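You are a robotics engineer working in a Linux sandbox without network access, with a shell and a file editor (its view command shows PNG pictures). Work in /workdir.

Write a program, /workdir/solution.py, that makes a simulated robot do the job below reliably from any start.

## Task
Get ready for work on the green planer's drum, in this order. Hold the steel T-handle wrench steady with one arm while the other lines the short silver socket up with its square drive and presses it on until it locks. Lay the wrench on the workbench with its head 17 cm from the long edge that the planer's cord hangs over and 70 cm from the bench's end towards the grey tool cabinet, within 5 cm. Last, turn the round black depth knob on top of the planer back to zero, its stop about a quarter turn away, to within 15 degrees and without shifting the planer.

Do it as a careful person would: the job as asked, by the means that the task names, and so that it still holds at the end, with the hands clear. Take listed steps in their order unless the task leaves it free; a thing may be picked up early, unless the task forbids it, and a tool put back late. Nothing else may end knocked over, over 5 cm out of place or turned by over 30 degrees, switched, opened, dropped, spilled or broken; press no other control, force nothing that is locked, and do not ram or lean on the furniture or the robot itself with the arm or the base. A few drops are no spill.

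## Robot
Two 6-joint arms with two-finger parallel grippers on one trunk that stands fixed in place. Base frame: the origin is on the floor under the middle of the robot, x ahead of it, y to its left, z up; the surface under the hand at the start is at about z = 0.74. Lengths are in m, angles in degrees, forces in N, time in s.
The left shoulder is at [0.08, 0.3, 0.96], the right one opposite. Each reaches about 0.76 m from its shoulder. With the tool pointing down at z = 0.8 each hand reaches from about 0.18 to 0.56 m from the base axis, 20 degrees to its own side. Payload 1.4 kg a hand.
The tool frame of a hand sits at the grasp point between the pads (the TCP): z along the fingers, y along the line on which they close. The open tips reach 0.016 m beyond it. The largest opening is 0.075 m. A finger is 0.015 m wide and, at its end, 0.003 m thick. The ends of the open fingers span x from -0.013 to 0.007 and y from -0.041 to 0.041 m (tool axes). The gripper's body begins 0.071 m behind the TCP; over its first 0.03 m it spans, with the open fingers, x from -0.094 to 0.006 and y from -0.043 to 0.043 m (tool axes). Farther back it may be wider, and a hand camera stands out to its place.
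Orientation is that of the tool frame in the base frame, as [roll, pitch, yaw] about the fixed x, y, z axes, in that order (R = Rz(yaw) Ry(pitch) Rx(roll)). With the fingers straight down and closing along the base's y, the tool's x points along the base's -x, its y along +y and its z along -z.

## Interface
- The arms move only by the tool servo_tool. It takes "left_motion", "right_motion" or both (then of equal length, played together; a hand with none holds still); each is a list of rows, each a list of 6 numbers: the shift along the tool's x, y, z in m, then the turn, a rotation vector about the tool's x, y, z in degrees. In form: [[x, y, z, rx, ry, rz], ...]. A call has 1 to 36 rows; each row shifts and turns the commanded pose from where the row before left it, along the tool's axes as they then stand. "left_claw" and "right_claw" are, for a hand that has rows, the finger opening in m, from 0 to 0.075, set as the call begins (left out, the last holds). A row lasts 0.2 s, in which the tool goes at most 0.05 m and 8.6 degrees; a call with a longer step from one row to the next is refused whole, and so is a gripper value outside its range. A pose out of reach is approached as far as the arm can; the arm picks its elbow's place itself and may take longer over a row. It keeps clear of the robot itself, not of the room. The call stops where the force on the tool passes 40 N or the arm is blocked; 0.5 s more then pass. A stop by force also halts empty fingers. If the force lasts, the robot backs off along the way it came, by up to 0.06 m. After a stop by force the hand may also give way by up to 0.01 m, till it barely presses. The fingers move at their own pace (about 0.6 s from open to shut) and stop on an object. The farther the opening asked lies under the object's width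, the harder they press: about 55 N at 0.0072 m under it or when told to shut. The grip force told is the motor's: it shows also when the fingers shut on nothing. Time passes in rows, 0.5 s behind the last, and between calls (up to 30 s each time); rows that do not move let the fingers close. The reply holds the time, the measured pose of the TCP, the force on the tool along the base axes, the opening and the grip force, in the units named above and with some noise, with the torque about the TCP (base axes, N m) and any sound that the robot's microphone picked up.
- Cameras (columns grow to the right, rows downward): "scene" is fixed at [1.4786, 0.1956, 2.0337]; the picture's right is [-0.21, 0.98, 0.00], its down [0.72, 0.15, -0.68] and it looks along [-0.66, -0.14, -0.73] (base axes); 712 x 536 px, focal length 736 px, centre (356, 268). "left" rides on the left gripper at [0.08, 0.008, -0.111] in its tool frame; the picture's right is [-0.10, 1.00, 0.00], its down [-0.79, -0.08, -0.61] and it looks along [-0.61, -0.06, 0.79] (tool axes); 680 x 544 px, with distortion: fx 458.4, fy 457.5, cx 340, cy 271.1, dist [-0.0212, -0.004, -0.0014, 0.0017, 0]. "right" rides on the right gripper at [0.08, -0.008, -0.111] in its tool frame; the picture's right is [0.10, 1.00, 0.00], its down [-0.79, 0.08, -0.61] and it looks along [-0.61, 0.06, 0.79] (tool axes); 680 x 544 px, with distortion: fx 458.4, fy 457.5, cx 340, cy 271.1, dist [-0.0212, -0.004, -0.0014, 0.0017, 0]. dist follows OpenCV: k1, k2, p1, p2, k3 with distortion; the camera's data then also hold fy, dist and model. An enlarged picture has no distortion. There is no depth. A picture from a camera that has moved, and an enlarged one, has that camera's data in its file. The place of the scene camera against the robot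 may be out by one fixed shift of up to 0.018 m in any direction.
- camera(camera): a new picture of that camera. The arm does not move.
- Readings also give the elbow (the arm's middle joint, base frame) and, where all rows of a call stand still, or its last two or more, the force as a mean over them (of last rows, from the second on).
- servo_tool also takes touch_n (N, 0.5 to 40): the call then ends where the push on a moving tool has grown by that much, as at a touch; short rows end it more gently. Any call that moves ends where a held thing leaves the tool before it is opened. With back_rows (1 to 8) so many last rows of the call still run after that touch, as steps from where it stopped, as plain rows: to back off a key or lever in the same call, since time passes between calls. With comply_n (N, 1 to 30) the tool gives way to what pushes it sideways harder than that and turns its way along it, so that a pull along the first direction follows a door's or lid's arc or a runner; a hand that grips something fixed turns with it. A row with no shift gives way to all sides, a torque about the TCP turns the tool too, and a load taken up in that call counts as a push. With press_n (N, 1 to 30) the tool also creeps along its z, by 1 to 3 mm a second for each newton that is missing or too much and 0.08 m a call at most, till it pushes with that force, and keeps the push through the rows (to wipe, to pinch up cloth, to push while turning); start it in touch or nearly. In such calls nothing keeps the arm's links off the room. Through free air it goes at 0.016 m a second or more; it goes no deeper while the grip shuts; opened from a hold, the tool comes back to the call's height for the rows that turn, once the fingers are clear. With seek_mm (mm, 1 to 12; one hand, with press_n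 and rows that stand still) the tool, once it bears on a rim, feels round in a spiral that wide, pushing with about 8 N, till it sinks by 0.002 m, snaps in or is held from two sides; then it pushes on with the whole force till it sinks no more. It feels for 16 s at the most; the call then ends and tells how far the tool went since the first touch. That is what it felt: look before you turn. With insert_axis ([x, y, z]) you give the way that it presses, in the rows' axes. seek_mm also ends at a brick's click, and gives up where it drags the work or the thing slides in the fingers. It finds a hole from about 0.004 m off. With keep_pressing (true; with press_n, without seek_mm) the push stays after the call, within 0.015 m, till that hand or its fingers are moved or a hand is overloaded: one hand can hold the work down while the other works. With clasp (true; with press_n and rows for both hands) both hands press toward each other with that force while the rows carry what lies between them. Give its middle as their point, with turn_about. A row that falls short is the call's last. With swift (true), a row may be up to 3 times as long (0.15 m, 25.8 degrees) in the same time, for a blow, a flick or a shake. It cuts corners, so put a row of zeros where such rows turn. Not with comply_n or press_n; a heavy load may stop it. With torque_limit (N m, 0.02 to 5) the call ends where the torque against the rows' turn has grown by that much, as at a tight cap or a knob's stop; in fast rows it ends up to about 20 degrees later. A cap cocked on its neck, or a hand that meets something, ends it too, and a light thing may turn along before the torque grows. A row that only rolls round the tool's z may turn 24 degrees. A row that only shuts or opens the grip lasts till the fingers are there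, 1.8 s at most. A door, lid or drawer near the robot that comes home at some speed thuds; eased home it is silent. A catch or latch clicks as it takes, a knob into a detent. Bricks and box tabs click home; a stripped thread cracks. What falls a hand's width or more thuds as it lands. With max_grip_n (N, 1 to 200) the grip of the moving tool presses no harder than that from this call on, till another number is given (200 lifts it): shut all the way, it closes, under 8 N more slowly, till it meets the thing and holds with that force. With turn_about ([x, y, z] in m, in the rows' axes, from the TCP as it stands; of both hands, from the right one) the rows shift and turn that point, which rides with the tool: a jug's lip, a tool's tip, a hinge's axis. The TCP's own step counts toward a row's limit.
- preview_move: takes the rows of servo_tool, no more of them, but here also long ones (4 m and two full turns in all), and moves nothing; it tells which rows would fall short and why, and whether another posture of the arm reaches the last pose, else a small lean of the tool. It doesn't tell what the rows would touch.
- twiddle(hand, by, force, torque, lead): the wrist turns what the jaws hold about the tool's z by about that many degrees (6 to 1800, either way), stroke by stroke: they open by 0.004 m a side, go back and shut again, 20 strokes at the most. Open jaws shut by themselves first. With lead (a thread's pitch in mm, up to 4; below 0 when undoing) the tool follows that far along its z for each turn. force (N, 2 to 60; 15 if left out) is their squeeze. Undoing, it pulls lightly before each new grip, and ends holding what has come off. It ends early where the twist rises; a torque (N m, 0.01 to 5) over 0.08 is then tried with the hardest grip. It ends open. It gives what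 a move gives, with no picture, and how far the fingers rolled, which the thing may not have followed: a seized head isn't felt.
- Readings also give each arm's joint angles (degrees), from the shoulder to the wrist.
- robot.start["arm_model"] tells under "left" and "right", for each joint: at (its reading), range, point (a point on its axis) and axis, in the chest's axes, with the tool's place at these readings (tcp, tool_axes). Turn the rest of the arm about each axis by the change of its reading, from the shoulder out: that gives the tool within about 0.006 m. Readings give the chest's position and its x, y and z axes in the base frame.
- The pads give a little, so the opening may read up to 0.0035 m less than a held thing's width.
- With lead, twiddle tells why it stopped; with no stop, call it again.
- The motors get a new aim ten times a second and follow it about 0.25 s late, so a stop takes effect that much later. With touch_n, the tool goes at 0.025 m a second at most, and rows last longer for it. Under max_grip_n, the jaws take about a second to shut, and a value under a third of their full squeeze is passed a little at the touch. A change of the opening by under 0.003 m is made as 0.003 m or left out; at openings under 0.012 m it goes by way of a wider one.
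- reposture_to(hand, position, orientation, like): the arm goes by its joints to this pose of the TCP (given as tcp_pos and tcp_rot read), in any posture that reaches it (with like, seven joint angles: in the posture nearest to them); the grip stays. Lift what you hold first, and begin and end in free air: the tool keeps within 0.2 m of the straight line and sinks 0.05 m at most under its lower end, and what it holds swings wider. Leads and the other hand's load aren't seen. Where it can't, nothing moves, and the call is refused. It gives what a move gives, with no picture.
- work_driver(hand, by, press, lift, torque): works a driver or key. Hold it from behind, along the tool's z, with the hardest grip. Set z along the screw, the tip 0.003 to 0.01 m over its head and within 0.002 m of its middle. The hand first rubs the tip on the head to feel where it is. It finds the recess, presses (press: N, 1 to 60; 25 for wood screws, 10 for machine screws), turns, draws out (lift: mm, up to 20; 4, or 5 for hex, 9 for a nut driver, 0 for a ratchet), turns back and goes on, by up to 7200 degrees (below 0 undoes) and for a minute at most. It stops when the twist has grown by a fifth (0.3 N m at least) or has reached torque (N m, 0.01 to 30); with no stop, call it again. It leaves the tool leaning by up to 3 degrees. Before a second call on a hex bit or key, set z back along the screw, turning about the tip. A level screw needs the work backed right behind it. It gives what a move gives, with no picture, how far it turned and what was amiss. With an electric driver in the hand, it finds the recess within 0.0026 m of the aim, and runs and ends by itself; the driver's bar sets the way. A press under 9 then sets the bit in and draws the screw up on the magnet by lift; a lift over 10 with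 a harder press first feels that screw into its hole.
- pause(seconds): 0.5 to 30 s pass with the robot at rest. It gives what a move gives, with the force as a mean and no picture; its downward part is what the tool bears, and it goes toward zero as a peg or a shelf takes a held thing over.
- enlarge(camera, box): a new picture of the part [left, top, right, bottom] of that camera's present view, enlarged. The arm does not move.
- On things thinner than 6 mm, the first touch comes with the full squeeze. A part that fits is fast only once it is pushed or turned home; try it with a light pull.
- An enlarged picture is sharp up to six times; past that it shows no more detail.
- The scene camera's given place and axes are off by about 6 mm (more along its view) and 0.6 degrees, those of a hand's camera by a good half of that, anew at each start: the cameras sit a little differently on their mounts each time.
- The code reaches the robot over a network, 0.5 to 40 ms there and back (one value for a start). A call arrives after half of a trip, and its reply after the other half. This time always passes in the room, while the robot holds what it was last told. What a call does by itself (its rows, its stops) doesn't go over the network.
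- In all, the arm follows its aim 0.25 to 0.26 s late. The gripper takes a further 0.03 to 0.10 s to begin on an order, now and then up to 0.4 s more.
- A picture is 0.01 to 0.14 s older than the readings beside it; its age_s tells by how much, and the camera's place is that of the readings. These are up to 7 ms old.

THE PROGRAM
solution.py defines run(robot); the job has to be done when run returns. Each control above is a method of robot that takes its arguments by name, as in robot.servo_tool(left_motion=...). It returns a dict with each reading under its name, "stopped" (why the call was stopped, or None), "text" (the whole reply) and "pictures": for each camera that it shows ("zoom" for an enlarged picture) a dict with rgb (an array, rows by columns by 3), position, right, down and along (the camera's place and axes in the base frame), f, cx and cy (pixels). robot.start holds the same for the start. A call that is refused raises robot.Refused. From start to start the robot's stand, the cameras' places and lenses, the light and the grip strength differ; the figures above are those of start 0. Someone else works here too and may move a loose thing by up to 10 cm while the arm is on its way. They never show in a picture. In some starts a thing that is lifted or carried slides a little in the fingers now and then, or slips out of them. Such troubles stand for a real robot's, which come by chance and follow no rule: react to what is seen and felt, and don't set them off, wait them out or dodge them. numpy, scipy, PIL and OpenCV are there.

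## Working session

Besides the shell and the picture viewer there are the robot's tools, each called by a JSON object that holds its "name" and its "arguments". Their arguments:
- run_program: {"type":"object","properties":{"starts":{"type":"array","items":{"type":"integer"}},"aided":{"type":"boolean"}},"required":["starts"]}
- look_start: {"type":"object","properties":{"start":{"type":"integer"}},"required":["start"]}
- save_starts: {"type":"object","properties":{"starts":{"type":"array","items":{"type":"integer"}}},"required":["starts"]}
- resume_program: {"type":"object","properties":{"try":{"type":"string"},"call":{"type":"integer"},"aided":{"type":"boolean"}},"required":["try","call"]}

Start 0 reads:
time_s: 0.0
left_tcp_pos: [0.3984, 0.2985, 0.8856]
left_tcp_rot: [-179.7, 0.3, 179.6]
left_force: [0.6, -1.1, -0.4]
left_ft_torque: [0.0, -0.04, 0.01]
left_grip_width: 0.075
left_finger_force: 0.1
left_joint angles: [0.2, 26.7, 0.0, 93.1, 59.9, 89.7, -0.3]
left_elbow: [0.199, 0.3, 1.1961]
right_tcp_pos: [0.3985, -0.2995, 0.8844]
right_tcp_rot: [-179.7, 0.3, -179.5]
right_force: [0.7, -0.2, -0.5]
right_ft_torque: [0.0, 0.0, -0.02]
right_grip_width: 0.075
right_finger_force: 0.0
right_joint angles: [0.3, 26.8, 0.0, 93.2, 59.6, 90.3, -0.3]
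right_elbow: [0.1989, -0.299, 1.1959]
chest position: [0.0001, -0.0, 0.9599]
chest axes: [[1.0, -0.0001, 0.0], [0.0001, 1.0, 0.0], [0.0, 0.0, 1.0]]
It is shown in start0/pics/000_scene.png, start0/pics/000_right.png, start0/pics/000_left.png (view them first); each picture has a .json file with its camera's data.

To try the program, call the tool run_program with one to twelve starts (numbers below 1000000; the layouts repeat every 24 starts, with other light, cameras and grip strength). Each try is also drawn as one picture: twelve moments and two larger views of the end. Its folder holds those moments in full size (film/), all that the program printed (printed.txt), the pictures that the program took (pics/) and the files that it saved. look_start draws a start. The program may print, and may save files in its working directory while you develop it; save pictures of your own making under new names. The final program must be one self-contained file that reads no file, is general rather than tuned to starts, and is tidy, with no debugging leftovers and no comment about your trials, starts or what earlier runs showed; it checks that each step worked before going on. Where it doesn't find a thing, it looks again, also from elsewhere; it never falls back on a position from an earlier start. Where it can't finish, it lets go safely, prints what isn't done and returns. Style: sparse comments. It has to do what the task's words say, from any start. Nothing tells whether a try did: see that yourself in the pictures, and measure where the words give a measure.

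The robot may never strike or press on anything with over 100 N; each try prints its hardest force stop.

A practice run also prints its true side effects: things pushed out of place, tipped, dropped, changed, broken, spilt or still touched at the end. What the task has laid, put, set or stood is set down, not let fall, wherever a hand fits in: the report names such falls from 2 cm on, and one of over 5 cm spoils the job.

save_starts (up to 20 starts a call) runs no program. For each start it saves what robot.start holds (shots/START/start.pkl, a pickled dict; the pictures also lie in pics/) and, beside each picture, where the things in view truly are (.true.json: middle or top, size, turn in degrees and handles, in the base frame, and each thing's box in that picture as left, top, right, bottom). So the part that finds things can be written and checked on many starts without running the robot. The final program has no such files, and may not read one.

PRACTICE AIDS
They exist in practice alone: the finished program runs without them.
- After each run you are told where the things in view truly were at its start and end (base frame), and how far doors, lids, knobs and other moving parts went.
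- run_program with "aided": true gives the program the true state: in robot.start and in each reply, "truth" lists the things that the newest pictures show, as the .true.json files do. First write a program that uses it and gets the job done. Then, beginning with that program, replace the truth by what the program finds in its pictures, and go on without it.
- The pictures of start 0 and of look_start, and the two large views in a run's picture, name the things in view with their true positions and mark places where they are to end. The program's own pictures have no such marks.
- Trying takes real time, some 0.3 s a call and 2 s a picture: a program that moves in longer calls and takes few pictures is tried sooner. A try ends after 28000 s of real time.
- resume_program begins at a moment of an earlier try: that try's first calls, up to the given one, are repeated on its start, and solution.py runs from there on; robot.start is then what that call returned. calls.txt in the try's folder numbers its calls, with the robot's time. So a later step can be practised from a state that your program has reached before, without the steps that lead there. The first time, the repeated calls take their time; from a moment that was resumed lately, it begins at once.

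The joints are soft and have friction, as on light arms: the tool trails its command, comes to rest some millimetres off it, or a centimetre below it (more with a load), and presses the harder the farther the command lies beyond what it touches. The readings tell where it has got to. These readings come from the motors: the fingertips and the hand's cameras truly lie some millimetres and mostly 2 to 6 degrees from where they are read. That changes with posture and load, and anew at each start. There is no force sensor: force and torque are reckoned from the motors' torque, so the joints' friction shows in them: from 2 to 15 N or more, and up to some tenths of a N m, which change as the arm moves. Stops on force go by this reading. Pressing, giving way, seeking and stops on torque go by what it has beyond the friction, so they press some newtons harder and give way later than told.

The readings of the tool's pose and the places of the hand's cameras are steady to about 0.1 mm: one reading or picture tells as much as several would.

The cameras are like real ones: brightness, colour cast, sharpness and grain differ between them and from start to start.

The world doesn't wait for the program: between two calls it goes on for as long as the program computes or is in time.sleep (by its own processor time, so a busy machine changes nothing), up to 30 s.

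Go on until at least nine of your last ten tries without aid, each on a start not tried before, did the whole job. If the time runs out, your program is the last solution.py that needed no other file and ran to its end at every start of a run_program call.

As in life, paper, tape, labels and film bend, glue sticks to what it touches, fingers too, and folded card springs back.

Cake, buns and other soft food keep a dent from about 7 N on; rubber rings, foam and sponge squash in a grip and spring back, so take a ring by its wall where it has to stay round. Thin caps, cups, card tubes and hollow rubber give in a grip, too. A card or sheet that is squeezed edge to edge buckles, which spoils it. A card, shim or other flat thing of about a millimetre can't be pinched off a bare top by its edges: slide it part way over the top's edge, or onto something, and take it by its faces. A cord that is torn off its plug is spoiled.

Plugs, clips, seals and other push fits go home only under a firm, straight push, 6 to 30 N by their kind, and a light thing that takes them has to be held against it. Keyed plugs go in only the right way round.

```bash
cd /workdir; ls -laR . | head -50; cat start0/pics/*.json; nproc; python3 -c "import cv2, scipy, numpy; print(cv2.__version__, scipy.__version__, numpy.__version__)"; pip list 2>/dev/null
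```

```text
.:
total 16
drwxr-xr-x  4 agent agent 4096 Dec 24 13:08 .
drwxr-xr-x 22 root  root  4096 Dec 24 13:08 ..
drwxr-xr-x  2 agent agent 4096 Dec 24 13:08 pics
drwxr-xr-x  3 agent agent 4096 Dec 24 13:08 start0

./pics:
total 8
drwxr-xr-x 2 agent agent 4096 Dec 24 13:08 .
drwxr-xr-x 4 agent agent 4096 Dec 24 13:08 ..

./start0:
total 12
drwxr-xr-x 3 agent agent 4096 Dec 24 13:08 .
drwxr-xr-x 4 agent agent 4096 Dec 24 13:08 ..
drwxr-xr-x 2 agent agent 4096 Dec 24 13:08 pics

./start0/pics:
total 1616
drwxr-xr-x 2 agent agent   4096 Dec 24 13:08 .
drwxr-xr-x 3 agent agent   4096 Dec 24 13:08 ..
-rw-r--r-- 1 agent agent    279 Jan  1  1970 000_left.json
-rw-r--r-- 1 agent agent 512143 Jan  1  1970 000_left.png
-rw-r--r-- 1 agent agent    278 Jan  1  1970 000_right.json
-rw-r--r-- 1 agent agent 444695 Jan  1  1970 000_right.png
-rw-r--r-- 1 agent agent    198 Jan  1  1970 000_scene.json
-rw-r--r-- 1 agent agent 669432 Jan  1  1970 000_scene.png
{"position": [0.3177, 0.3066, 0.9958], "right": [0.1048, 0.9945, -0.0034], "down": [0.7824, -0.0804, 0.6177], "along": [0.6139, -0.0675, -0.7864], "f": 458.4, "cx": 340.0, "cy": 271.1, "fy": 457.5, "dist": [-0.0212, -0.004, -0.0014, 0.0017, 0], "model": "radial", "age_s": 0.045}{"position": [0.318, -0.3069, 0.9947], "right": [-0.1065, 0.9943, -0.0056], "down": [0.7824, 0.0873, 0.6166], "along": [0.6136, 0.0613, -0.7873], "f": 458.4, "cx": 340.0, "cy": 271.1, "fy": 457.5, "dist": [-0.0212, -0.004, -0.0014, 0.0017, 0], "model": "radial", "age_s": 0.046}{"position": [1.4786, 0.1956, 2.0337], "right": [-0.2068, 0.9784, 0.0], "down": [0.7183, 0.1518, -0.6789], "along": [-0.6642, -0.1404, -0.7342], "f": 736.3, "cx": 356.0, "cy": 268.0, "age_s": 0.066}2
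4.12.0 1.16.1 2.3.5
```

View /workdir/start0/pics/000_scene.png

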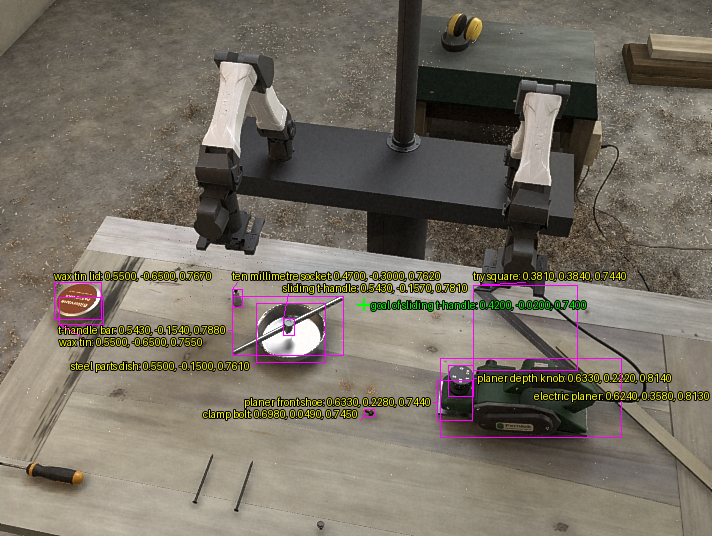

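View /workdir/start0/pics/000_right.png

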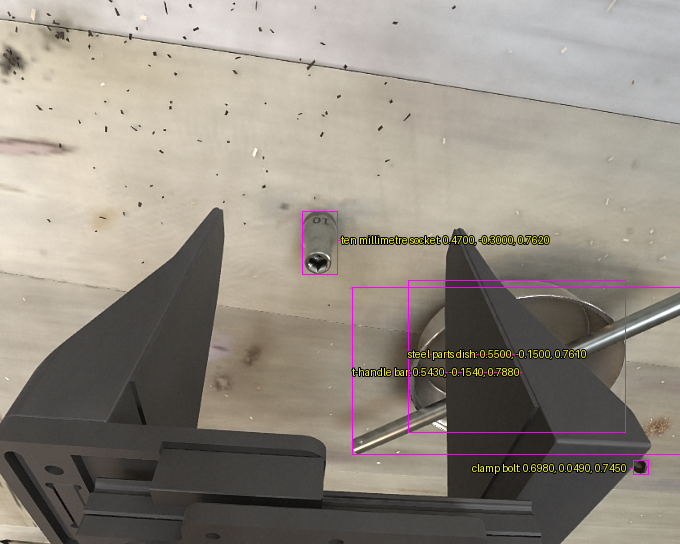

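View /workdir/start0/pics/000_left.png

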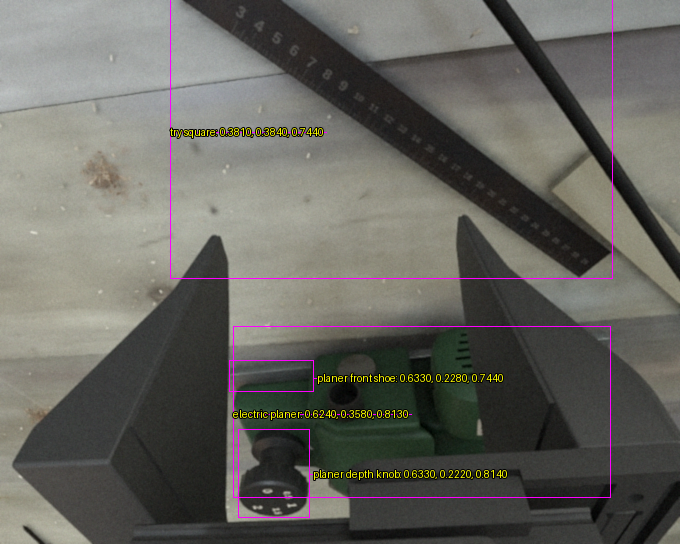

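{"name": "save_starts", "arguments": {"starts": [0,1,2,3,4,5,6,7,8,9,10,11]}}

```text
shots/0: start.pkl, pics/000_scene.true.json, pics/000_right.true.json, pics/000_left.true.json
shots/1: start.pkl, pics/000_scene.true.json, pics/000_right.true.json, pics/000_left.true.json
shots/2: start.pkl, pics/000_scene.true.json, pics/000_right.true.json, pics/000_left.true.json
shots/3: start.pkl, pics/000_scene.true.json, pics/000_right.true.json, pics/000_left.true.json
shots/4: start.pkl, pics/000_scene.true.json, pics/000_right.true.json, pics/000_left.true.json
shots/5: start.pkl, pics/000_scene.true.json, pics/000_right.true.json, pics/000_left.true.json
shots/6: start.pkl, pics/000_scene.true.json, pics/000_right.true.json, pics/000_left.true.json
shots/7: start.pkl, pics/000_scene.true.json, pics/000_right.true.json, pics/000_left.true.json
shots/8: start.pkl, pics/000_scene.true.json, pics/000_right.true.json, pics/000_left.true.json
shots/9: start.pkl, pics/000_scene.true.json, pics/000_right.true.json, pics/000_left.true.json
shots/10: start.pkl, pics/000_scene.true.json, pics/000_right.true.json, pics/000_left.true.json
shots/11: start.pkl, pics/000_scene.true.json, pics/000_right.true.json, pics/000_left.true.json
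```

{"name": "look_start", "arguments": {"start": 1}}

```text
time_s: 0.0
left_tcp_pos: [0.3965, 0.2984, 0.8851]
left_tcp_rot: [179.9, 0.0, 179.4]
left_force: [-1.1, -0.4, 1.0]
left_ft_torque: [0.01, -0.01, -0.02]
left_grip_width: 0.075
left_finger_force: 0.1
left_joint angles: [0.3, 26.7, 0.0, 93.3, 60.1, 90.1, -0.3]
left_elbow: [0.199, 0.299, 1.196]
right_tcp_pos: [0.3973, -0.3011, 0.8843]
right_tcp_rot: [179.7, 0.0, 180.0]
right_force: [-0.5, -1.0, 0.1]
right_ft_torque: [0.02, 0.01, 0.0]
right_grip_width: 0.075
right_finger_force: 0.1
right_joint angles: [-0.3, 26.8, 0.0, 93.3, 59.9, 89.7, -0.3]
right_elbow: [0.1992, -0.3011, 1.196]
chest position: [0.0001, -0.0001, 0.9599]
chest axes: [[1.0, 0.0, 0.0], [0.0, 1.0, 0.0], [0.0, 0.0, 1.0]]
pictures: runs/002_start1/pics/000_scene.png, runs/002_start1/pics/000_right.png, runs/002_start1/pics/000_left.png
```

```bash
cd /workdir; ls -R shots/0; cat shots/0/pics/000_scene.true.json; echo; python3 -c "
import pickle
d=pickle.load(open('shots/0/start.pkl','rb'))
for k,v in d.items():
    if k=='pictures':
        for c,p in v.items(): print(c,{a:(b.shape if a=='rgb' else b) for a,b in p.items()})
    else: print(k,repr(v))
"
```

```text
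shots/0:
pics
start.pkl

shots/0/pics:
000_left.json
000_left.png
000_left.true.json
000_right.json
000_right.png
000_right.true.json
000_scene.json
000_scene.png
000_scene.true.json
{"time_s": 0.0, "things": [{"name": "sliding t-handle", "centre": [0.543, -0.157, 0.781], "size": [0.022, 0.022, 0.048], "yaw": -45.0, "tilt": 165, "foot_top_z": [0.756, 0.807], "box": [283, 318, 294, 335]}, {"name": "workbench middle", "top": [0.55, 0.03, 0.74], "size": [1.12, 0.48], "yaw": -90.0}, {"name": "planer depth knob", "centre": [0.633, 0.222, 0.814], "handles": [[0.633, 0.222, 0.826]], "moves": "turns", "axis": [0.0, 0.0, 1.0], "pivot": [0.633, 0.222, 0.8], "now": 90.0, "shut_open": [0.0, 240.0], "box": [448, 365, 473, 396]}, {"name": "ten millimetre socket", "centre": [0.47, -0.3, 0.762], "size": [0.022, 0.022, 0.044], "yaw": -90.0, "tilt": 0, "foot_top_z": [0.74, 0.784], "box": [232, 289, 242, 307]}, {"name": "try square", "centre": [0.381, 0.384, 0.744], "size": [0.299, 0.135, 0.012], "yaw": 48.0, "tilt": 1, "foot_top_z": [0.735, 0.753], "box": [473, 285, 577, 370]}, {"name": "t-handle bar", "centre": [0.543, -0.154, 0.788], "moves": "slides", "axis": [0.71, -0.71, 0.0], "now": -0.0, "shut_open": [0.115, -0.111], "box": [232, 296, 343, 355]}, {"name": "steel parts dish", "centre": [0.55, -0.15, 0.761], "size": [0.15, 0.146, 0.042], "yaw": -90.0, "tilt": 0, "foot_top_z": [0.74, 0.782], "box": [256, 303, 325, 362]}, {"name": "electric planer", "centre": [0.624, 0.358, 0.813], "size": [0.339, 0.144, 0.146], "yaw": -89.0, "tilt": 0, "foot_top_z": [0.74, 0.886], "box": [440, 358, 621, 437]}, {"name": "planer front shoe", "centre": [0.633, 0.228, 0.744], "moves": "slides", "axis": [0.0, 0.0, 1.0], "now": 0.0007, "shut_open": [0.0, 0.002], "box": [437, 380, 472, 420]}, {"name": "wax tin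 lid", "centre": [0.55, -0.65, 0.767], "size": [0.104, 0.104, 0.01], "yaw": -90.0, "tilt": 0, "foot_top_z": [0.762, 0.772], "box": [54, 282, 101, 319]}, {"name": "wax tin", "centre": [0.55, -0.65, 0.755], "size": [0.1, 0.1, 0.03], "yaw": -90.0, "tilt": 0, "foot_top_z": [0.74, 0.769], "box": [59, 297, 103, 324]}, {"name": "clamp bolt", "centre": [0.698, 0.049, 0.745], "size": [0.014, 0.014, 0.021], "yaw": -64.0, "tilt": 76, "foot_top_z": [0.734, 0.756], "box": [364, 409, 374, 416]}]}
stopped None
text 'time_s: 0.0\nleft_tcp_pos: [0.3984, 0.2985, 0.8856]\nleft_tcp_rot: [-179.7, 0.3, 179.6]\nleft_force: [0.6, -1.1, -0.4]\nleft_ft_torque: [0.0, -0.04, 0.01]\nleft_grip_width: 0.075\nleft_finger_force: 0.1\nleft_joint angles: [0.2, 26.7, 0.0, 93.1, 59.9, 89.7, -0.3]\nleft_elbow: [0.199, 0.3, 1.1961]\nright_tcp_pos: [0.3985, -0.2995, 0.8844]\nright_tcp_rot: [-179.7, 0.3, -179.5]\nright_force: [0.7, -0.2, -0.5]\nright_ft_torque: [0.0, 0.0, -0.02]\nright_grip_width: 0.075\nright_finger_force: 0.0\nright_joint angles: [0.3, 26.8, 0.0, 93.2, 59.6, 90.3, -0.3]\nright_elbow: [0.1989, -0.299, 1.1959]\nchest position: [0.0001, -0.0, 0.9599]\nchest axes: [[1.0, -0.0001, 0.0], [0.0001, 1.0, 0.0], [0.0, 0.0, 1.0]]'
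time_s 0.0
left_tcp_pos [0.3984, 0.2985, 0.8856]
left_tcp_rot [-179.7, 0.3, 179.6]
left_force [0.6, -1.1, -0.4]
left_ft_torque [0.0, -0.04, 0.01]
left_grip_width 0.075
left_finger_force 0.1
left_joint angles [0.2, 26.7, 0.0, 93.1, 59.9, 89.7, -0.3]
left_elbow [0.199, 0.3, 1.1961]
right_tcp_pos [0.3985, -0.2995, 0.8844]
right_tcp_rot [-179.7, 0.3, -179.5]
right_force [0.7, -0.2, -0.5]
right_ft_torque [0.0, 0.0, -0.02]
right_grip_width 0.075
right_finger_force 0.0
right_joint angles [0.3, 26.8, 0.0, 93.2, 59.6, 90.3, -0.3]
right_elbow [0.1989, -0.299, 1.1959]
chest position [0.0001, -0.0, 0.9599]
chest axes [[1.0, -0.0001, 0.0], [0.0001, 1.0, 0.0], [0.0, 0.0, 1.0]]
scene {'position': array([1.4786, 0.1956, 2.0337]), 'right': array([-0.2068,  0.9784,  0.    ]), 'down': array([ 0.7183,  0.1518, -0.6789]), 'along': array([-0.6642, -0.1404, -0.7342]), 'f': 736.3, 'cx': 356.0, 'cy': 268.0, 'age_s': 0.066, 'rgb': (536, 712, 3)}
right {'position': array([ 0.318 , -0.3069,  0.9947]), 'right': array([-0.1065,  0.9943, -0.0056]), 'down': array([0.7824, 0.0873, 0.6166]), 'along': array([ 0.6136,  0.0613, -0.7873]), 'f': 458.4, 'cx': 340.0, 'cy': 271.1, 'fy': 457.5, 'dist': array([-0.0212, -0.004 , -0.0014,  0.0017,  0.    ]), 'model': 'radial', 'age_s': 0.046, 'rgb': (544, 680, 3)}
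left {'position': array([0.3177, 0.3066, 0.9958]), 'right': array([ 0.1048,  0.9945, -0.0034]), 'down': array([ 0.7824, -0.0804,  0.6177]), 'along': array([ 0.6139, -0.0675, -0.7864]), 'f': 458.4, 'cx': 340.0, 'cy': 271.1, 'fy': 457.5, 'dist': array([-0.0212, -0.004 , -0.0014,  0.0017,  0.    ]), 'model': 'radial', 'age_s': 0.045, 'rgb': (544, 680, 3)}
arm_model {'left': {'at': [0.15, 26.68, 0.0, 93.13, 59.88, 89.73, -0.25], 'range': [[-148.0, 173.0], [-88.0, 118.0], [0.0, 0.0], [2.0, 175.0], [-88.0, 88.0], [2.0, 178.0], [-118.0, 118.0]], 'point': [[0.06, 0.3, -0.0409], [0.08, 0.2999, 0.0], [0.08, 0.2999, 0.0], [0.1986, 0.2996, 0.2359], [0.441, 0.299, 0.1661], [0.4809, 0.2989, 0.0923], [0.4415, 0.2988, 0.0568]], 'axis': [[0.0, 0.0, -1.0], [0.0027, 1.0, 0.0], [0.0, 0.0, 0.0], [0.0027, 1.0, 0.0], [0.0027, 1.0, 0.0], [1.0, -0.0027, 0.0053], [-0.0053, 0.0047, 1.0]], 'slides': [False, False, False, False, False, False, False], 'tcp': [0.3982, 0.2985, -0.0744], 'tool_axes': [[-1.0, 0.007, -0.0054], [0.0071, 1.0, -0.0047], [0.0053, -0.0047, -1.0]]}, 'right': {'at': [0.28, 26.85, 0.0, 93.21, 59.64, 90.33, -0.25], 'range': [[-148.0, 173.0], [-88.0, 118.0], [0.0, 0.0], [2.0, 175.0], [-88.0, 88.0], [2.0, 178.0], [-118.0, 118.0]], 'point': [[0.06, -0.3, -0.0409], [0.08, -0.2999, 0.0], [0.08, -0.2999, 0.0], [0.1992, -0.2993, 0.2355], [0.4413, -0.2981, 0.1648], [0.4812, -0.2979, 0.091], [0.4419, -0.2983, 0.0555]], 'axis': [[0.0, 0.0, 1.0], [-0.0049, 1.0, 0.0], [0.0, 0.0, 0.0], [-0.0049, 1.0, 0.0], [-0.0049, 1.0, 0.0], [-1.0, -0.0049, -0.0053], [0.0053, -0.0057, -1.0]], 'slides': [False, False, False, False, False, False, False], 'tcp': [0.3986, -0.2995, -0.0758], 'tool_axes': [[-0.9999, -0.0093, -0.0053], [-0.0092, 0.9999, -0.0057], [0.0053, -0.0057, -1.0]]}}
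```

```bash
cd /workdir; mkdir -p view; python3 -c "
from PIL import Image
for j,ss in enumerate([range(0,6),range(6,12)]):
    W=Image.new('RGB',(712*3,536*2))
    for i,s in enumerate(ss):
        W.paste(Image.open(f'shots/{s}/pics/000_scene.png'),((i%3)*712,(i//3)*536))
    W.save(f'view/sc{j}.png')
"
```

```text
(no output)
```

View /workdir/view/sc0.png

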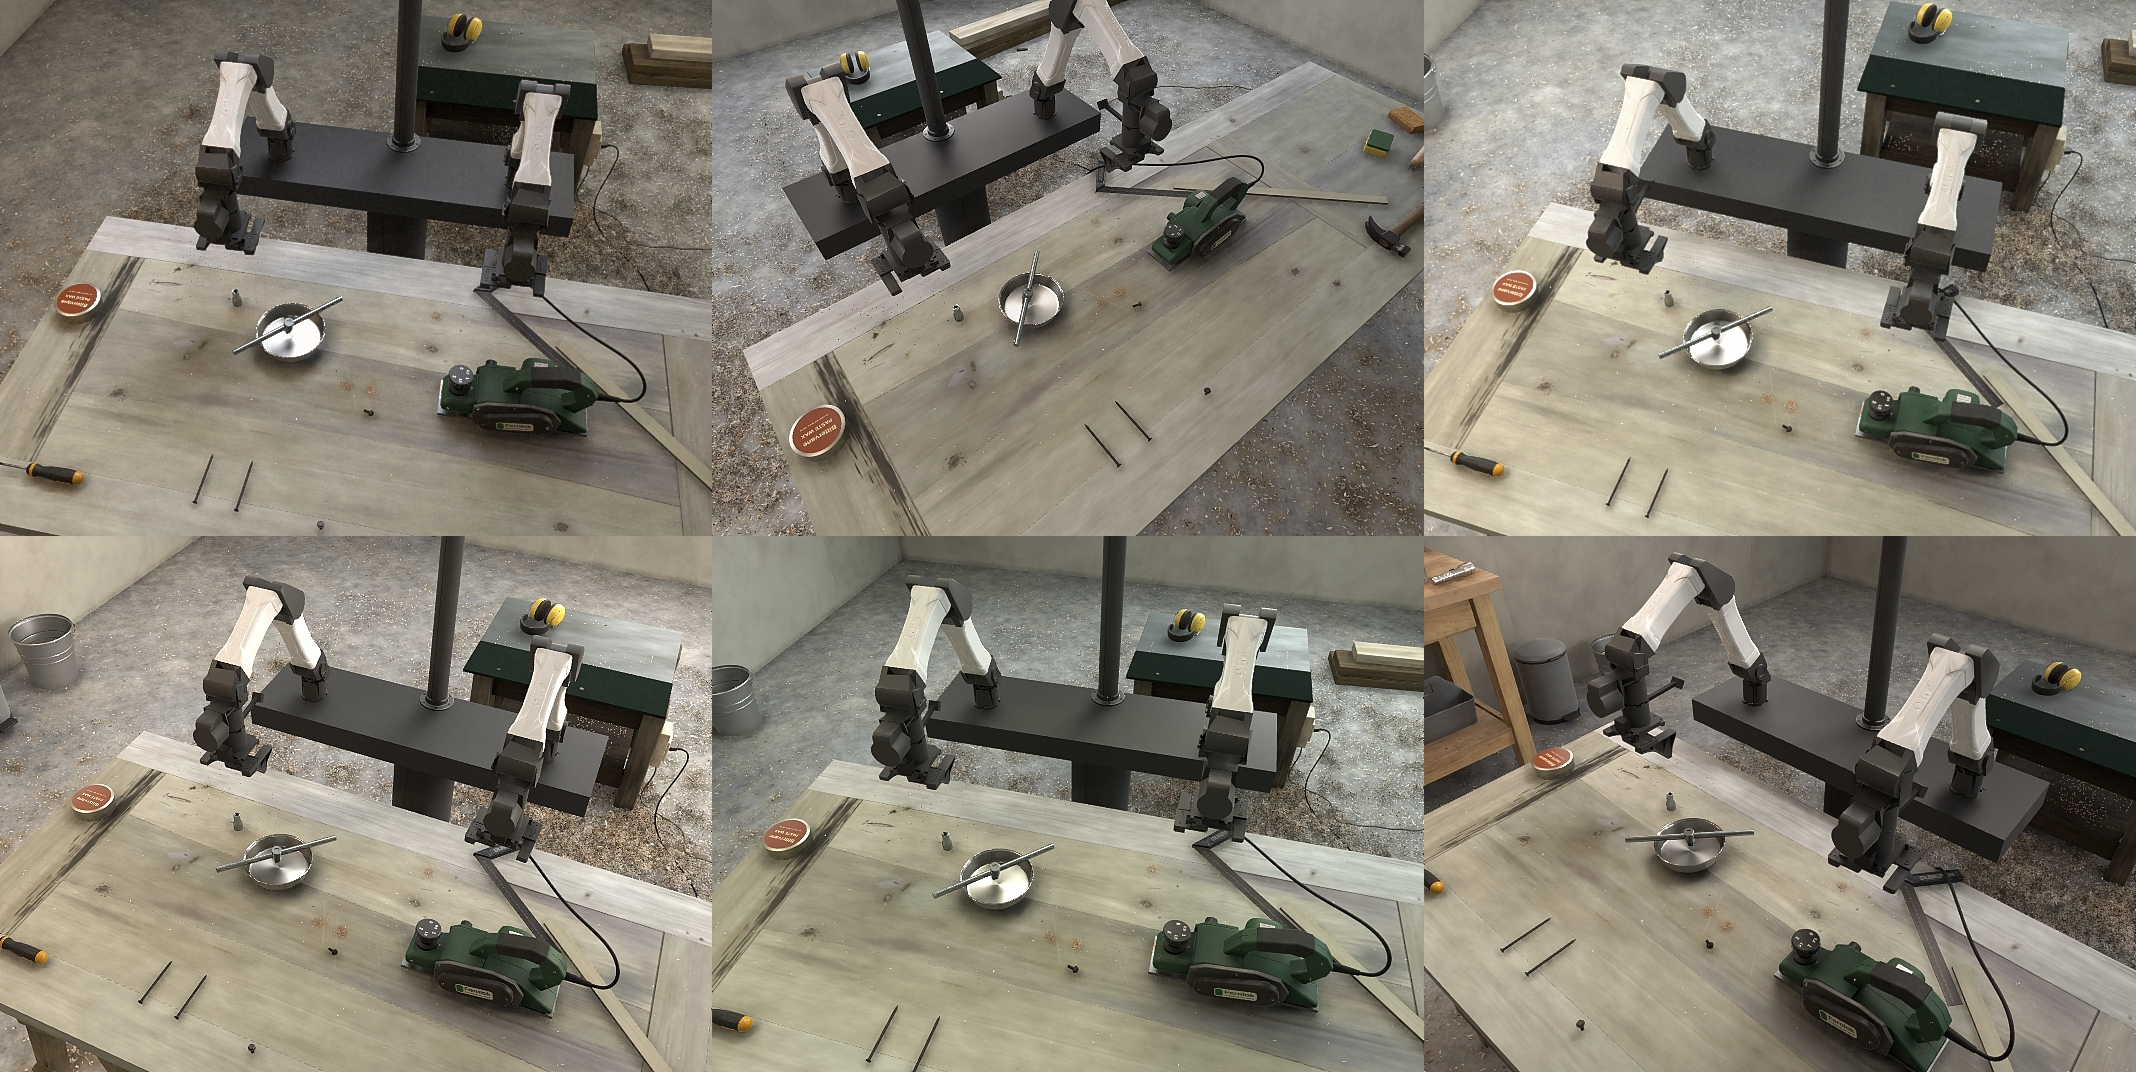

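View /workdir/view/sc1.png

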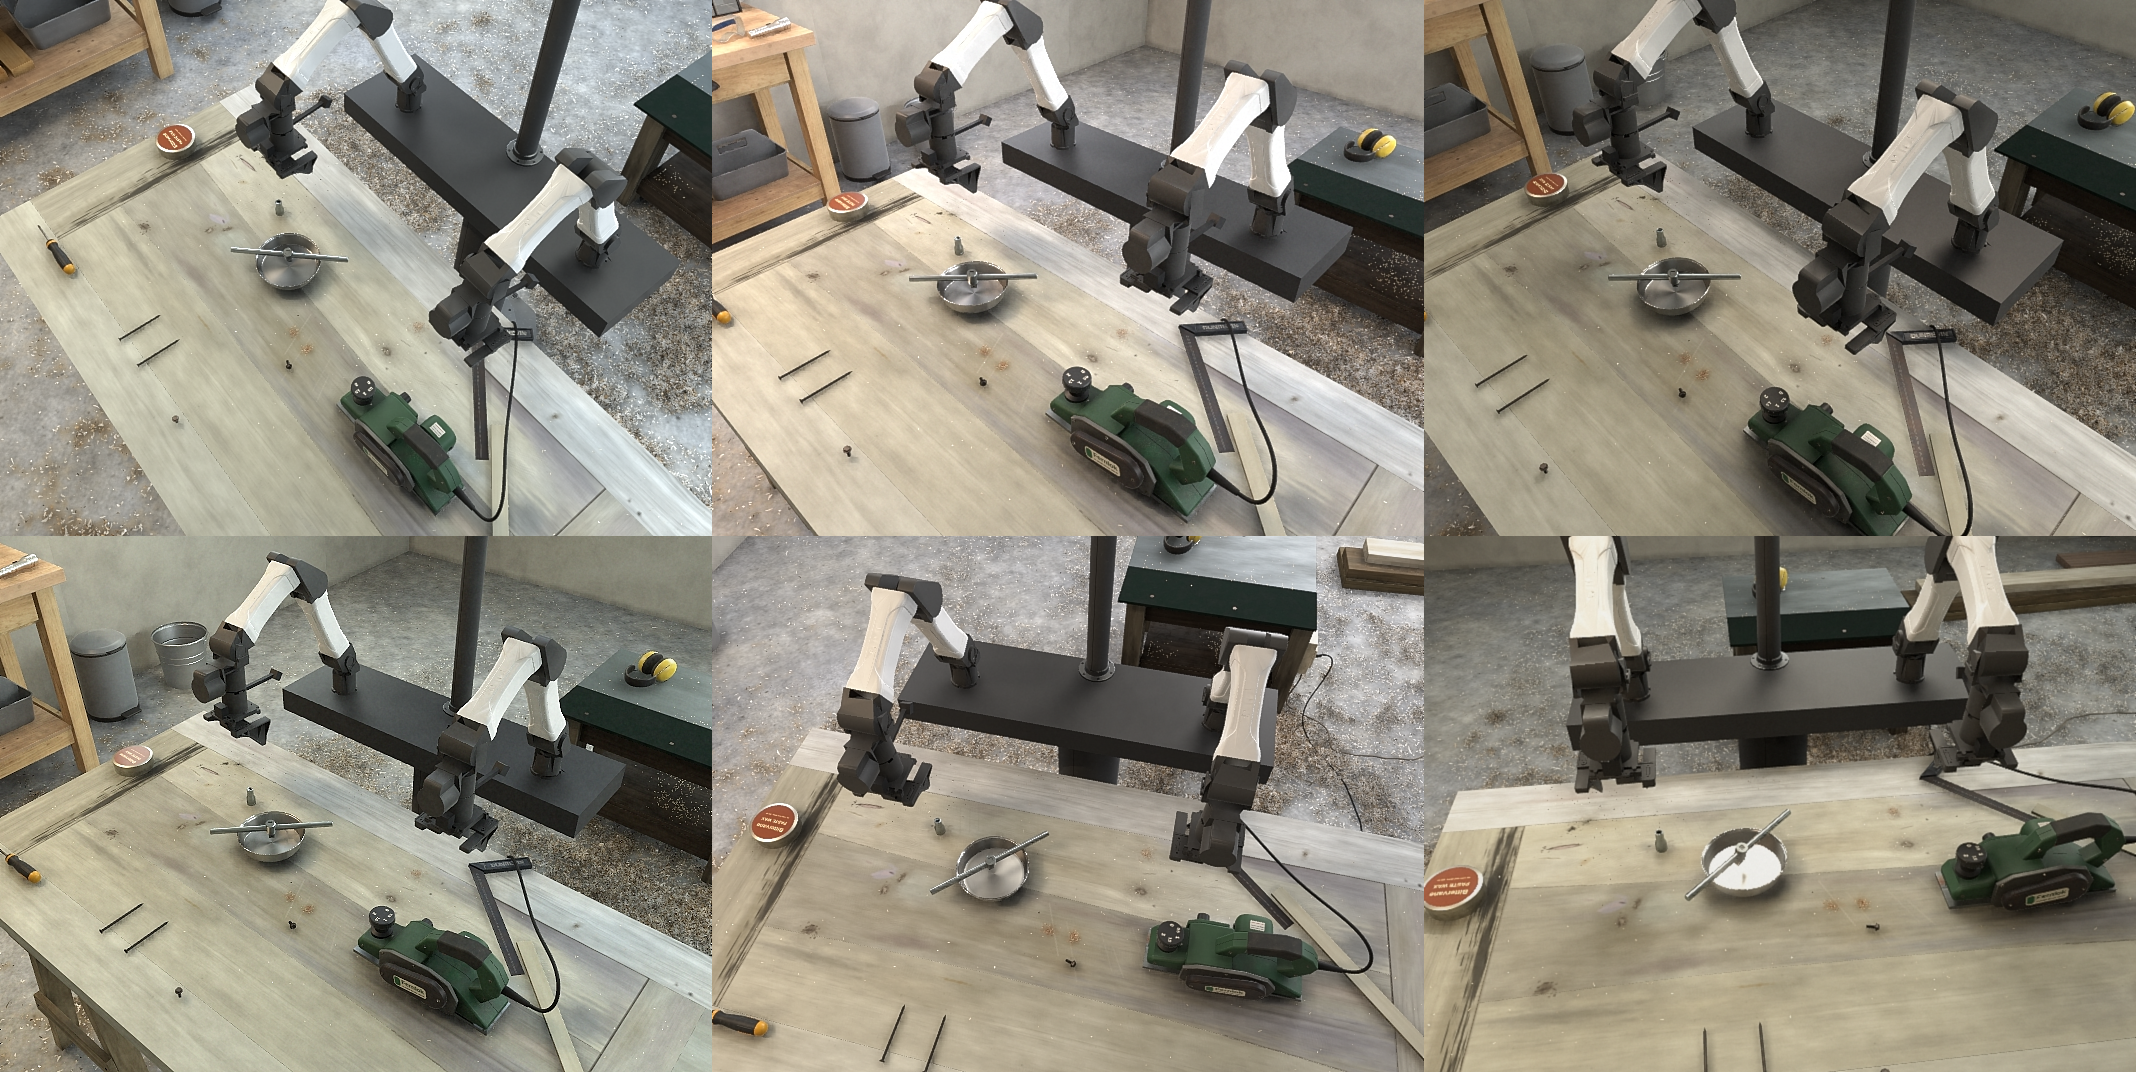

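```bash
cd /workdir; python3 -c "
import json,pickle
for s in range(12):
    t=json.load(open(f'shots/{s}/pics/000_scene.true.json'))['things']
    d={x['name']:x for x in t}
    def f(n,ks):
        x=d.get(n)
        return str([x.get(k) for k in ks]) if x else None
    st=pickle.load(open(f'shots/{s}/start.pkl','rb'))
    print(s,'T',f('sliding t-handle',['centre','yaw','tilt']),'bar',f('t-handle bar',['centre','axis','now']),'sock',f('ten millimetre socket',['centre','yaw']),'dish',f('steel parts dish',['centre']))
    print('   knob',f('planer depth knob',['centre','now']),'planer',f('electric planer',['centre','yaw']),'bench',f('workbench middle',['top','yaw']), st['scene']['position'], st['scene']['f'], st['left']['f'], st['right']['f'], st['left_tcp_pos'])
"; cat shots/1/pics/000_right.true.json; cat shots/1/pics/000_left.true.json
```

```text
0 T [[0.543, -0.157, 0.781], -45.0, 165] bar [[0.543, -0.154, 0.788], [0.71, -0.71, 0.0], -0.0] sock [[0.47, -0.3, 0.762], -90.0] dish [[0.55, -0.15, 0.761]]
{"time_s": 0.0, "things": [{"name": "sliding t-handle", "centre": [0.543, -0.107, 0.781], "size": [0.022, 0.022, 0.048], "yaw": -45.0, "tilt": 165, "foot_top_z": [0.756, 0.807], "box": [578, 314, 640, 383]}, {"name": "workbench middle", "top": [0.55, 0.08, 0.74], "size": [1.12, 0.48], "yaw": -90.0}, {"name": "planer depth knob", "centre": [0.631, 0.272, 0.814], "handles": [[0.631, 0.272, 0.826]], "moves": "turns", "axis": [0.0, 0.0, 1.0], "pivot": [0.631, 0.272, 0.8], "now": 90.0, "shut_open": [0.0, 240.0]}, {"name": "ten millimetre socket", "centre": [0.47, -0.25, 0.762], "size": [0.022, 0.022, 0.044], "yaw": -90.0, "tilt": 0, "foot_top_z": [0.74, 0.784], "box": [397, 202, 436, 265]}, {"name": "try square", "centre": [0.381, 0.434, 0.744], "size": [0.299, 0.135, 0.012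], "yaw": 48.0, "tilt": 1, "foot_top_z": [0.735, 0.753]}, {"name": "t-handle bar", "centre": [0.543, -0.104, 0.788], "moves": "slides", "axis": [0.71, -0.71, 0.0], "now": -0.0, "shut_open": [0.115, -0.111], "box": [443, 309, 691, 435]}, {"name": "planer front shoe", "centre": [0.631, 0.278, 0.744], "moves": "slides", "axis": [0.0, 0.0, 1.0], "now": 0.0007, "shut_open": [0.0, 0.002]}, {"name": "electric planer", "centre": [0.625, 0.409, 0.813], "size": [0.339, 0.144, 0.146], "yaw": -90.0, "tilt": 0, "foot_top_z": [0.74, 0.886]}, {"name": "steel parts dish", "centre": [0.55, -0.1, 0.761], "size": [0.15, 0.146, 0.042], "yaw": -90.0, "tilt": 0, "foot_top_z": [0.74, 0.782], "box": [530, 258, 691, 404]}, {"name": "wax tin lid", "centre": [0.55, -0.6, 0.767], "size": [0.104, 0.104, 0.01], "yaw": -90.0, "tilt": 0, "foot_top_z": [0.762, 0.772]}, {"name": "wax tin", "centre": [0.55, -0.6, 0.755], "size": [0.1, 0.1, 0.03], "yaw": -90.0, "tilt": 0, "foot_top_z": [0.74, 0.769], "box": [-8, 277, 2, 321]}, {"name": "clamp bolt", "centre": [0.698, 0.099, 0.745], "size": [0.014, 0.014, 0.021], "yaw": -64.0, "tilt": 76, "foot_top_z": [0.734, 0.756]}]}{"time_s": 0.0, "things": [{"name": "sliding t-handle", "centre": [0.543, -0.107, 0.781], "size": [0.022, 0.022, 0.048], "yaw": -45.0, "tilt": 165, "foot_top_z": [0.756, 0.807]}, {"name": "workbench middle", "top": [0.55, 0.08, 0.74], "size": [1.12, 0.48], "yaw": -90.0}, {"name": "planer depth knob", "centre": [0.631, 0.272, 0.814], "handles": [[0.631, 0.272, 0.826]], "moves": "turns", "axis": [0.0, 0.0, 1.0], "pivot": [0.631, 0.272, 0.8], "now": 90.0, "shut_open": [0.0, 240.0], "box": [313, 402, 372, 486]}, {"name": "ten millimetre socket", "centre": [0.47, -0.25, 0.762], "size": [0.022, 0.022, 0.044], "yaw": -90.0, "tilt": 0, "foot_top_z":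 [0.74, 0.784]}, {"name": "try square", "centre": [0.381, 0.434, 0.744], "size": [0.299, 0.135, 0.012], "yaw": 48.0, "tilt": 1, "foot_top_z": [0.735, 0.753], "box": [297, -11, 676, 244]}, {"name": "t-handle bar", "centre": [0.543, -0.104, 0.788], "moves": "slides", "axis": [0.71, -0.71, 0.0], "now": -0.0, "shut_open": [0.115, -0.111]}, {"name": "planer front shoe", "centre": [0.631, 0.278, 0.744], "moves": "slides", "axis": [0.0, 0.0, 1.0], "now": 0.0007, "shut_open": [0.0, 0.002], "box": [292, 334, 378, 371]}, {"name": "electric planer", "centre": [0.625, 0.409, 0.813], "size": [0.339, 0.144, 0.146], "yaw": -90.0, "tilt": 0, "foot_top_z": [0.74, 0.886], "box": [297, 293, 691, 532]}, {"name": "steel parts dish", "centre": [0.55, -0.1, 0.761], "size": [0.15, 0.146, 0.042], "yaw": -90.0, "tilt": 0, "foot_top_z": [0.74, 0.782]}, {"name": "wax tin lid", "centre": [0.55, -0.6, 0.767], "size": [0.104, 0.104, 0.01], "yaw": -90.0, "tilt": 0, "foot_top_z": [0.762, 0.772]}, {"name": "wax tin", "centre": [0.55, -0.6, 0.755], "size": [0.1, 0.1, 0.03], "yaw": -90.0, "tilt": 0, "foot_top_z": [0.74, 0.769]}, {"name": "clamp bolt", "centre": [0.698, 0.099, 0.745], "size": [0.014, 0.014, 0.021], "yaw": -64.0, "tilt": 76, "foot_top_z": [0.734, 0.756]}]}Traceback (most recent call last):
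  File "<string>", line 11, in <module>
    print('   knob',f('planer depth knob',['centre','now']),'planer',f('electric planer',['centre','yaw']),'bench',f('workbench middle',['top','yaw']), st['scene']['position'], st['scene']['f'], st['left']['f'], st['right']['f'], st['left_tcp_pos'])
                                                                                                                                                        ~~^^^^^^^^^
KeyError: 'scene'
```

View /workdir/runs/002_start1/pics/000_scene.png

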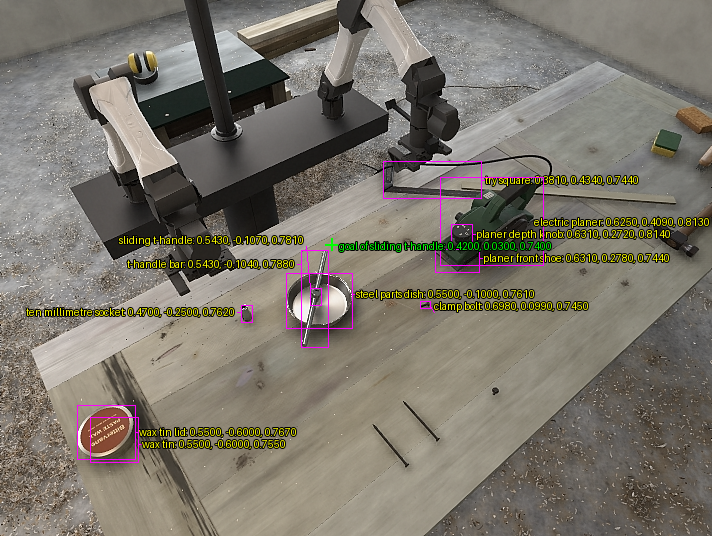

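{"name": "save_starts", "arguments": {"starts": [12,13,14,15,16,17,18,19,20,21,22,23,24,25,26,27,28,29,30,31]}}

```text
shots/12: start.pkl, pics/000_scene.true.json, pics/000_right.true.json, pics/000_left.true.json
shots/13: start.pkl, pics/000_scene.true.json, pics/000_right.true.json, pics/000_left.true.json
shots/14: start.pkl, pics/000_scene.true.json, pics/000_right.true.json, pics/000_left.true.json
shots/15: start.pkl, pics/000_scene.true.json, pics/000_right.true.json, pics/000_left.true.json
shots/16: start.pkl, pics/000_scene.true.json, pics/000_right.true.json, pics/000_left.true.json
shots/17: start.pkl, pics/000_scene.true.json, pics/000_right.true.json, pics/000_left.true.json
shots/18: start.pkl, pics/000_scene.true.json, pics/000_right.true.json, pics/000_left.true.json
shots/19: start.pkl, pics/000_scene.true.json, pics/000_right.true.json, pics/000_left.true.json
shots/20: start.pkl, pics/000_scene.true.json, pics/000_right.true.json, pics/000_left.true.json
shots/21: start.pkl, pics/000_scene.true.json, pics/000_right.true.json, pics/000_left.true.json
shots/22: start.pkl, pics/000_scene.true.json, pics/000_right.true.json, pics/000_left.true.json
shots/23: start.pkl, pics/000_scene.true.json, pics/000_right.true.json, pics/000_left.true.json
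shots/24: start.pkl, pics/000_scene.true.json, pics/000_right.true.json, pics/000_left.true.json
shots/25: start.pkl, pics/000_scene.true.json, pics/000_right.true.json, pics/000_left.true.json
shots/26: start.pkl, pics/000_scene.true.json, pics/000_right.true.json, pics/000_left.true.json
shots/27: start.pkl, pics/000_scene.true.json, pics/000_right.true.json, pics/000_left.true.json
shots/28: start.pkl, pics/000_scene.true.json, pics/000_right.true.json, pics/000_left.true.json
shots/29: start.pkl, pics/000_scene.true.json, pics/000_right.true.json, pics/000_left.true.json
shots/30: start.pkl, pics/000_scene.true.json, pics/000_right.true.json, pics/000_left.true.json
shots/31: start.pkl, pics/000_scene.true.json, pics/000_right.true.json, pics/000_left.true.json
```

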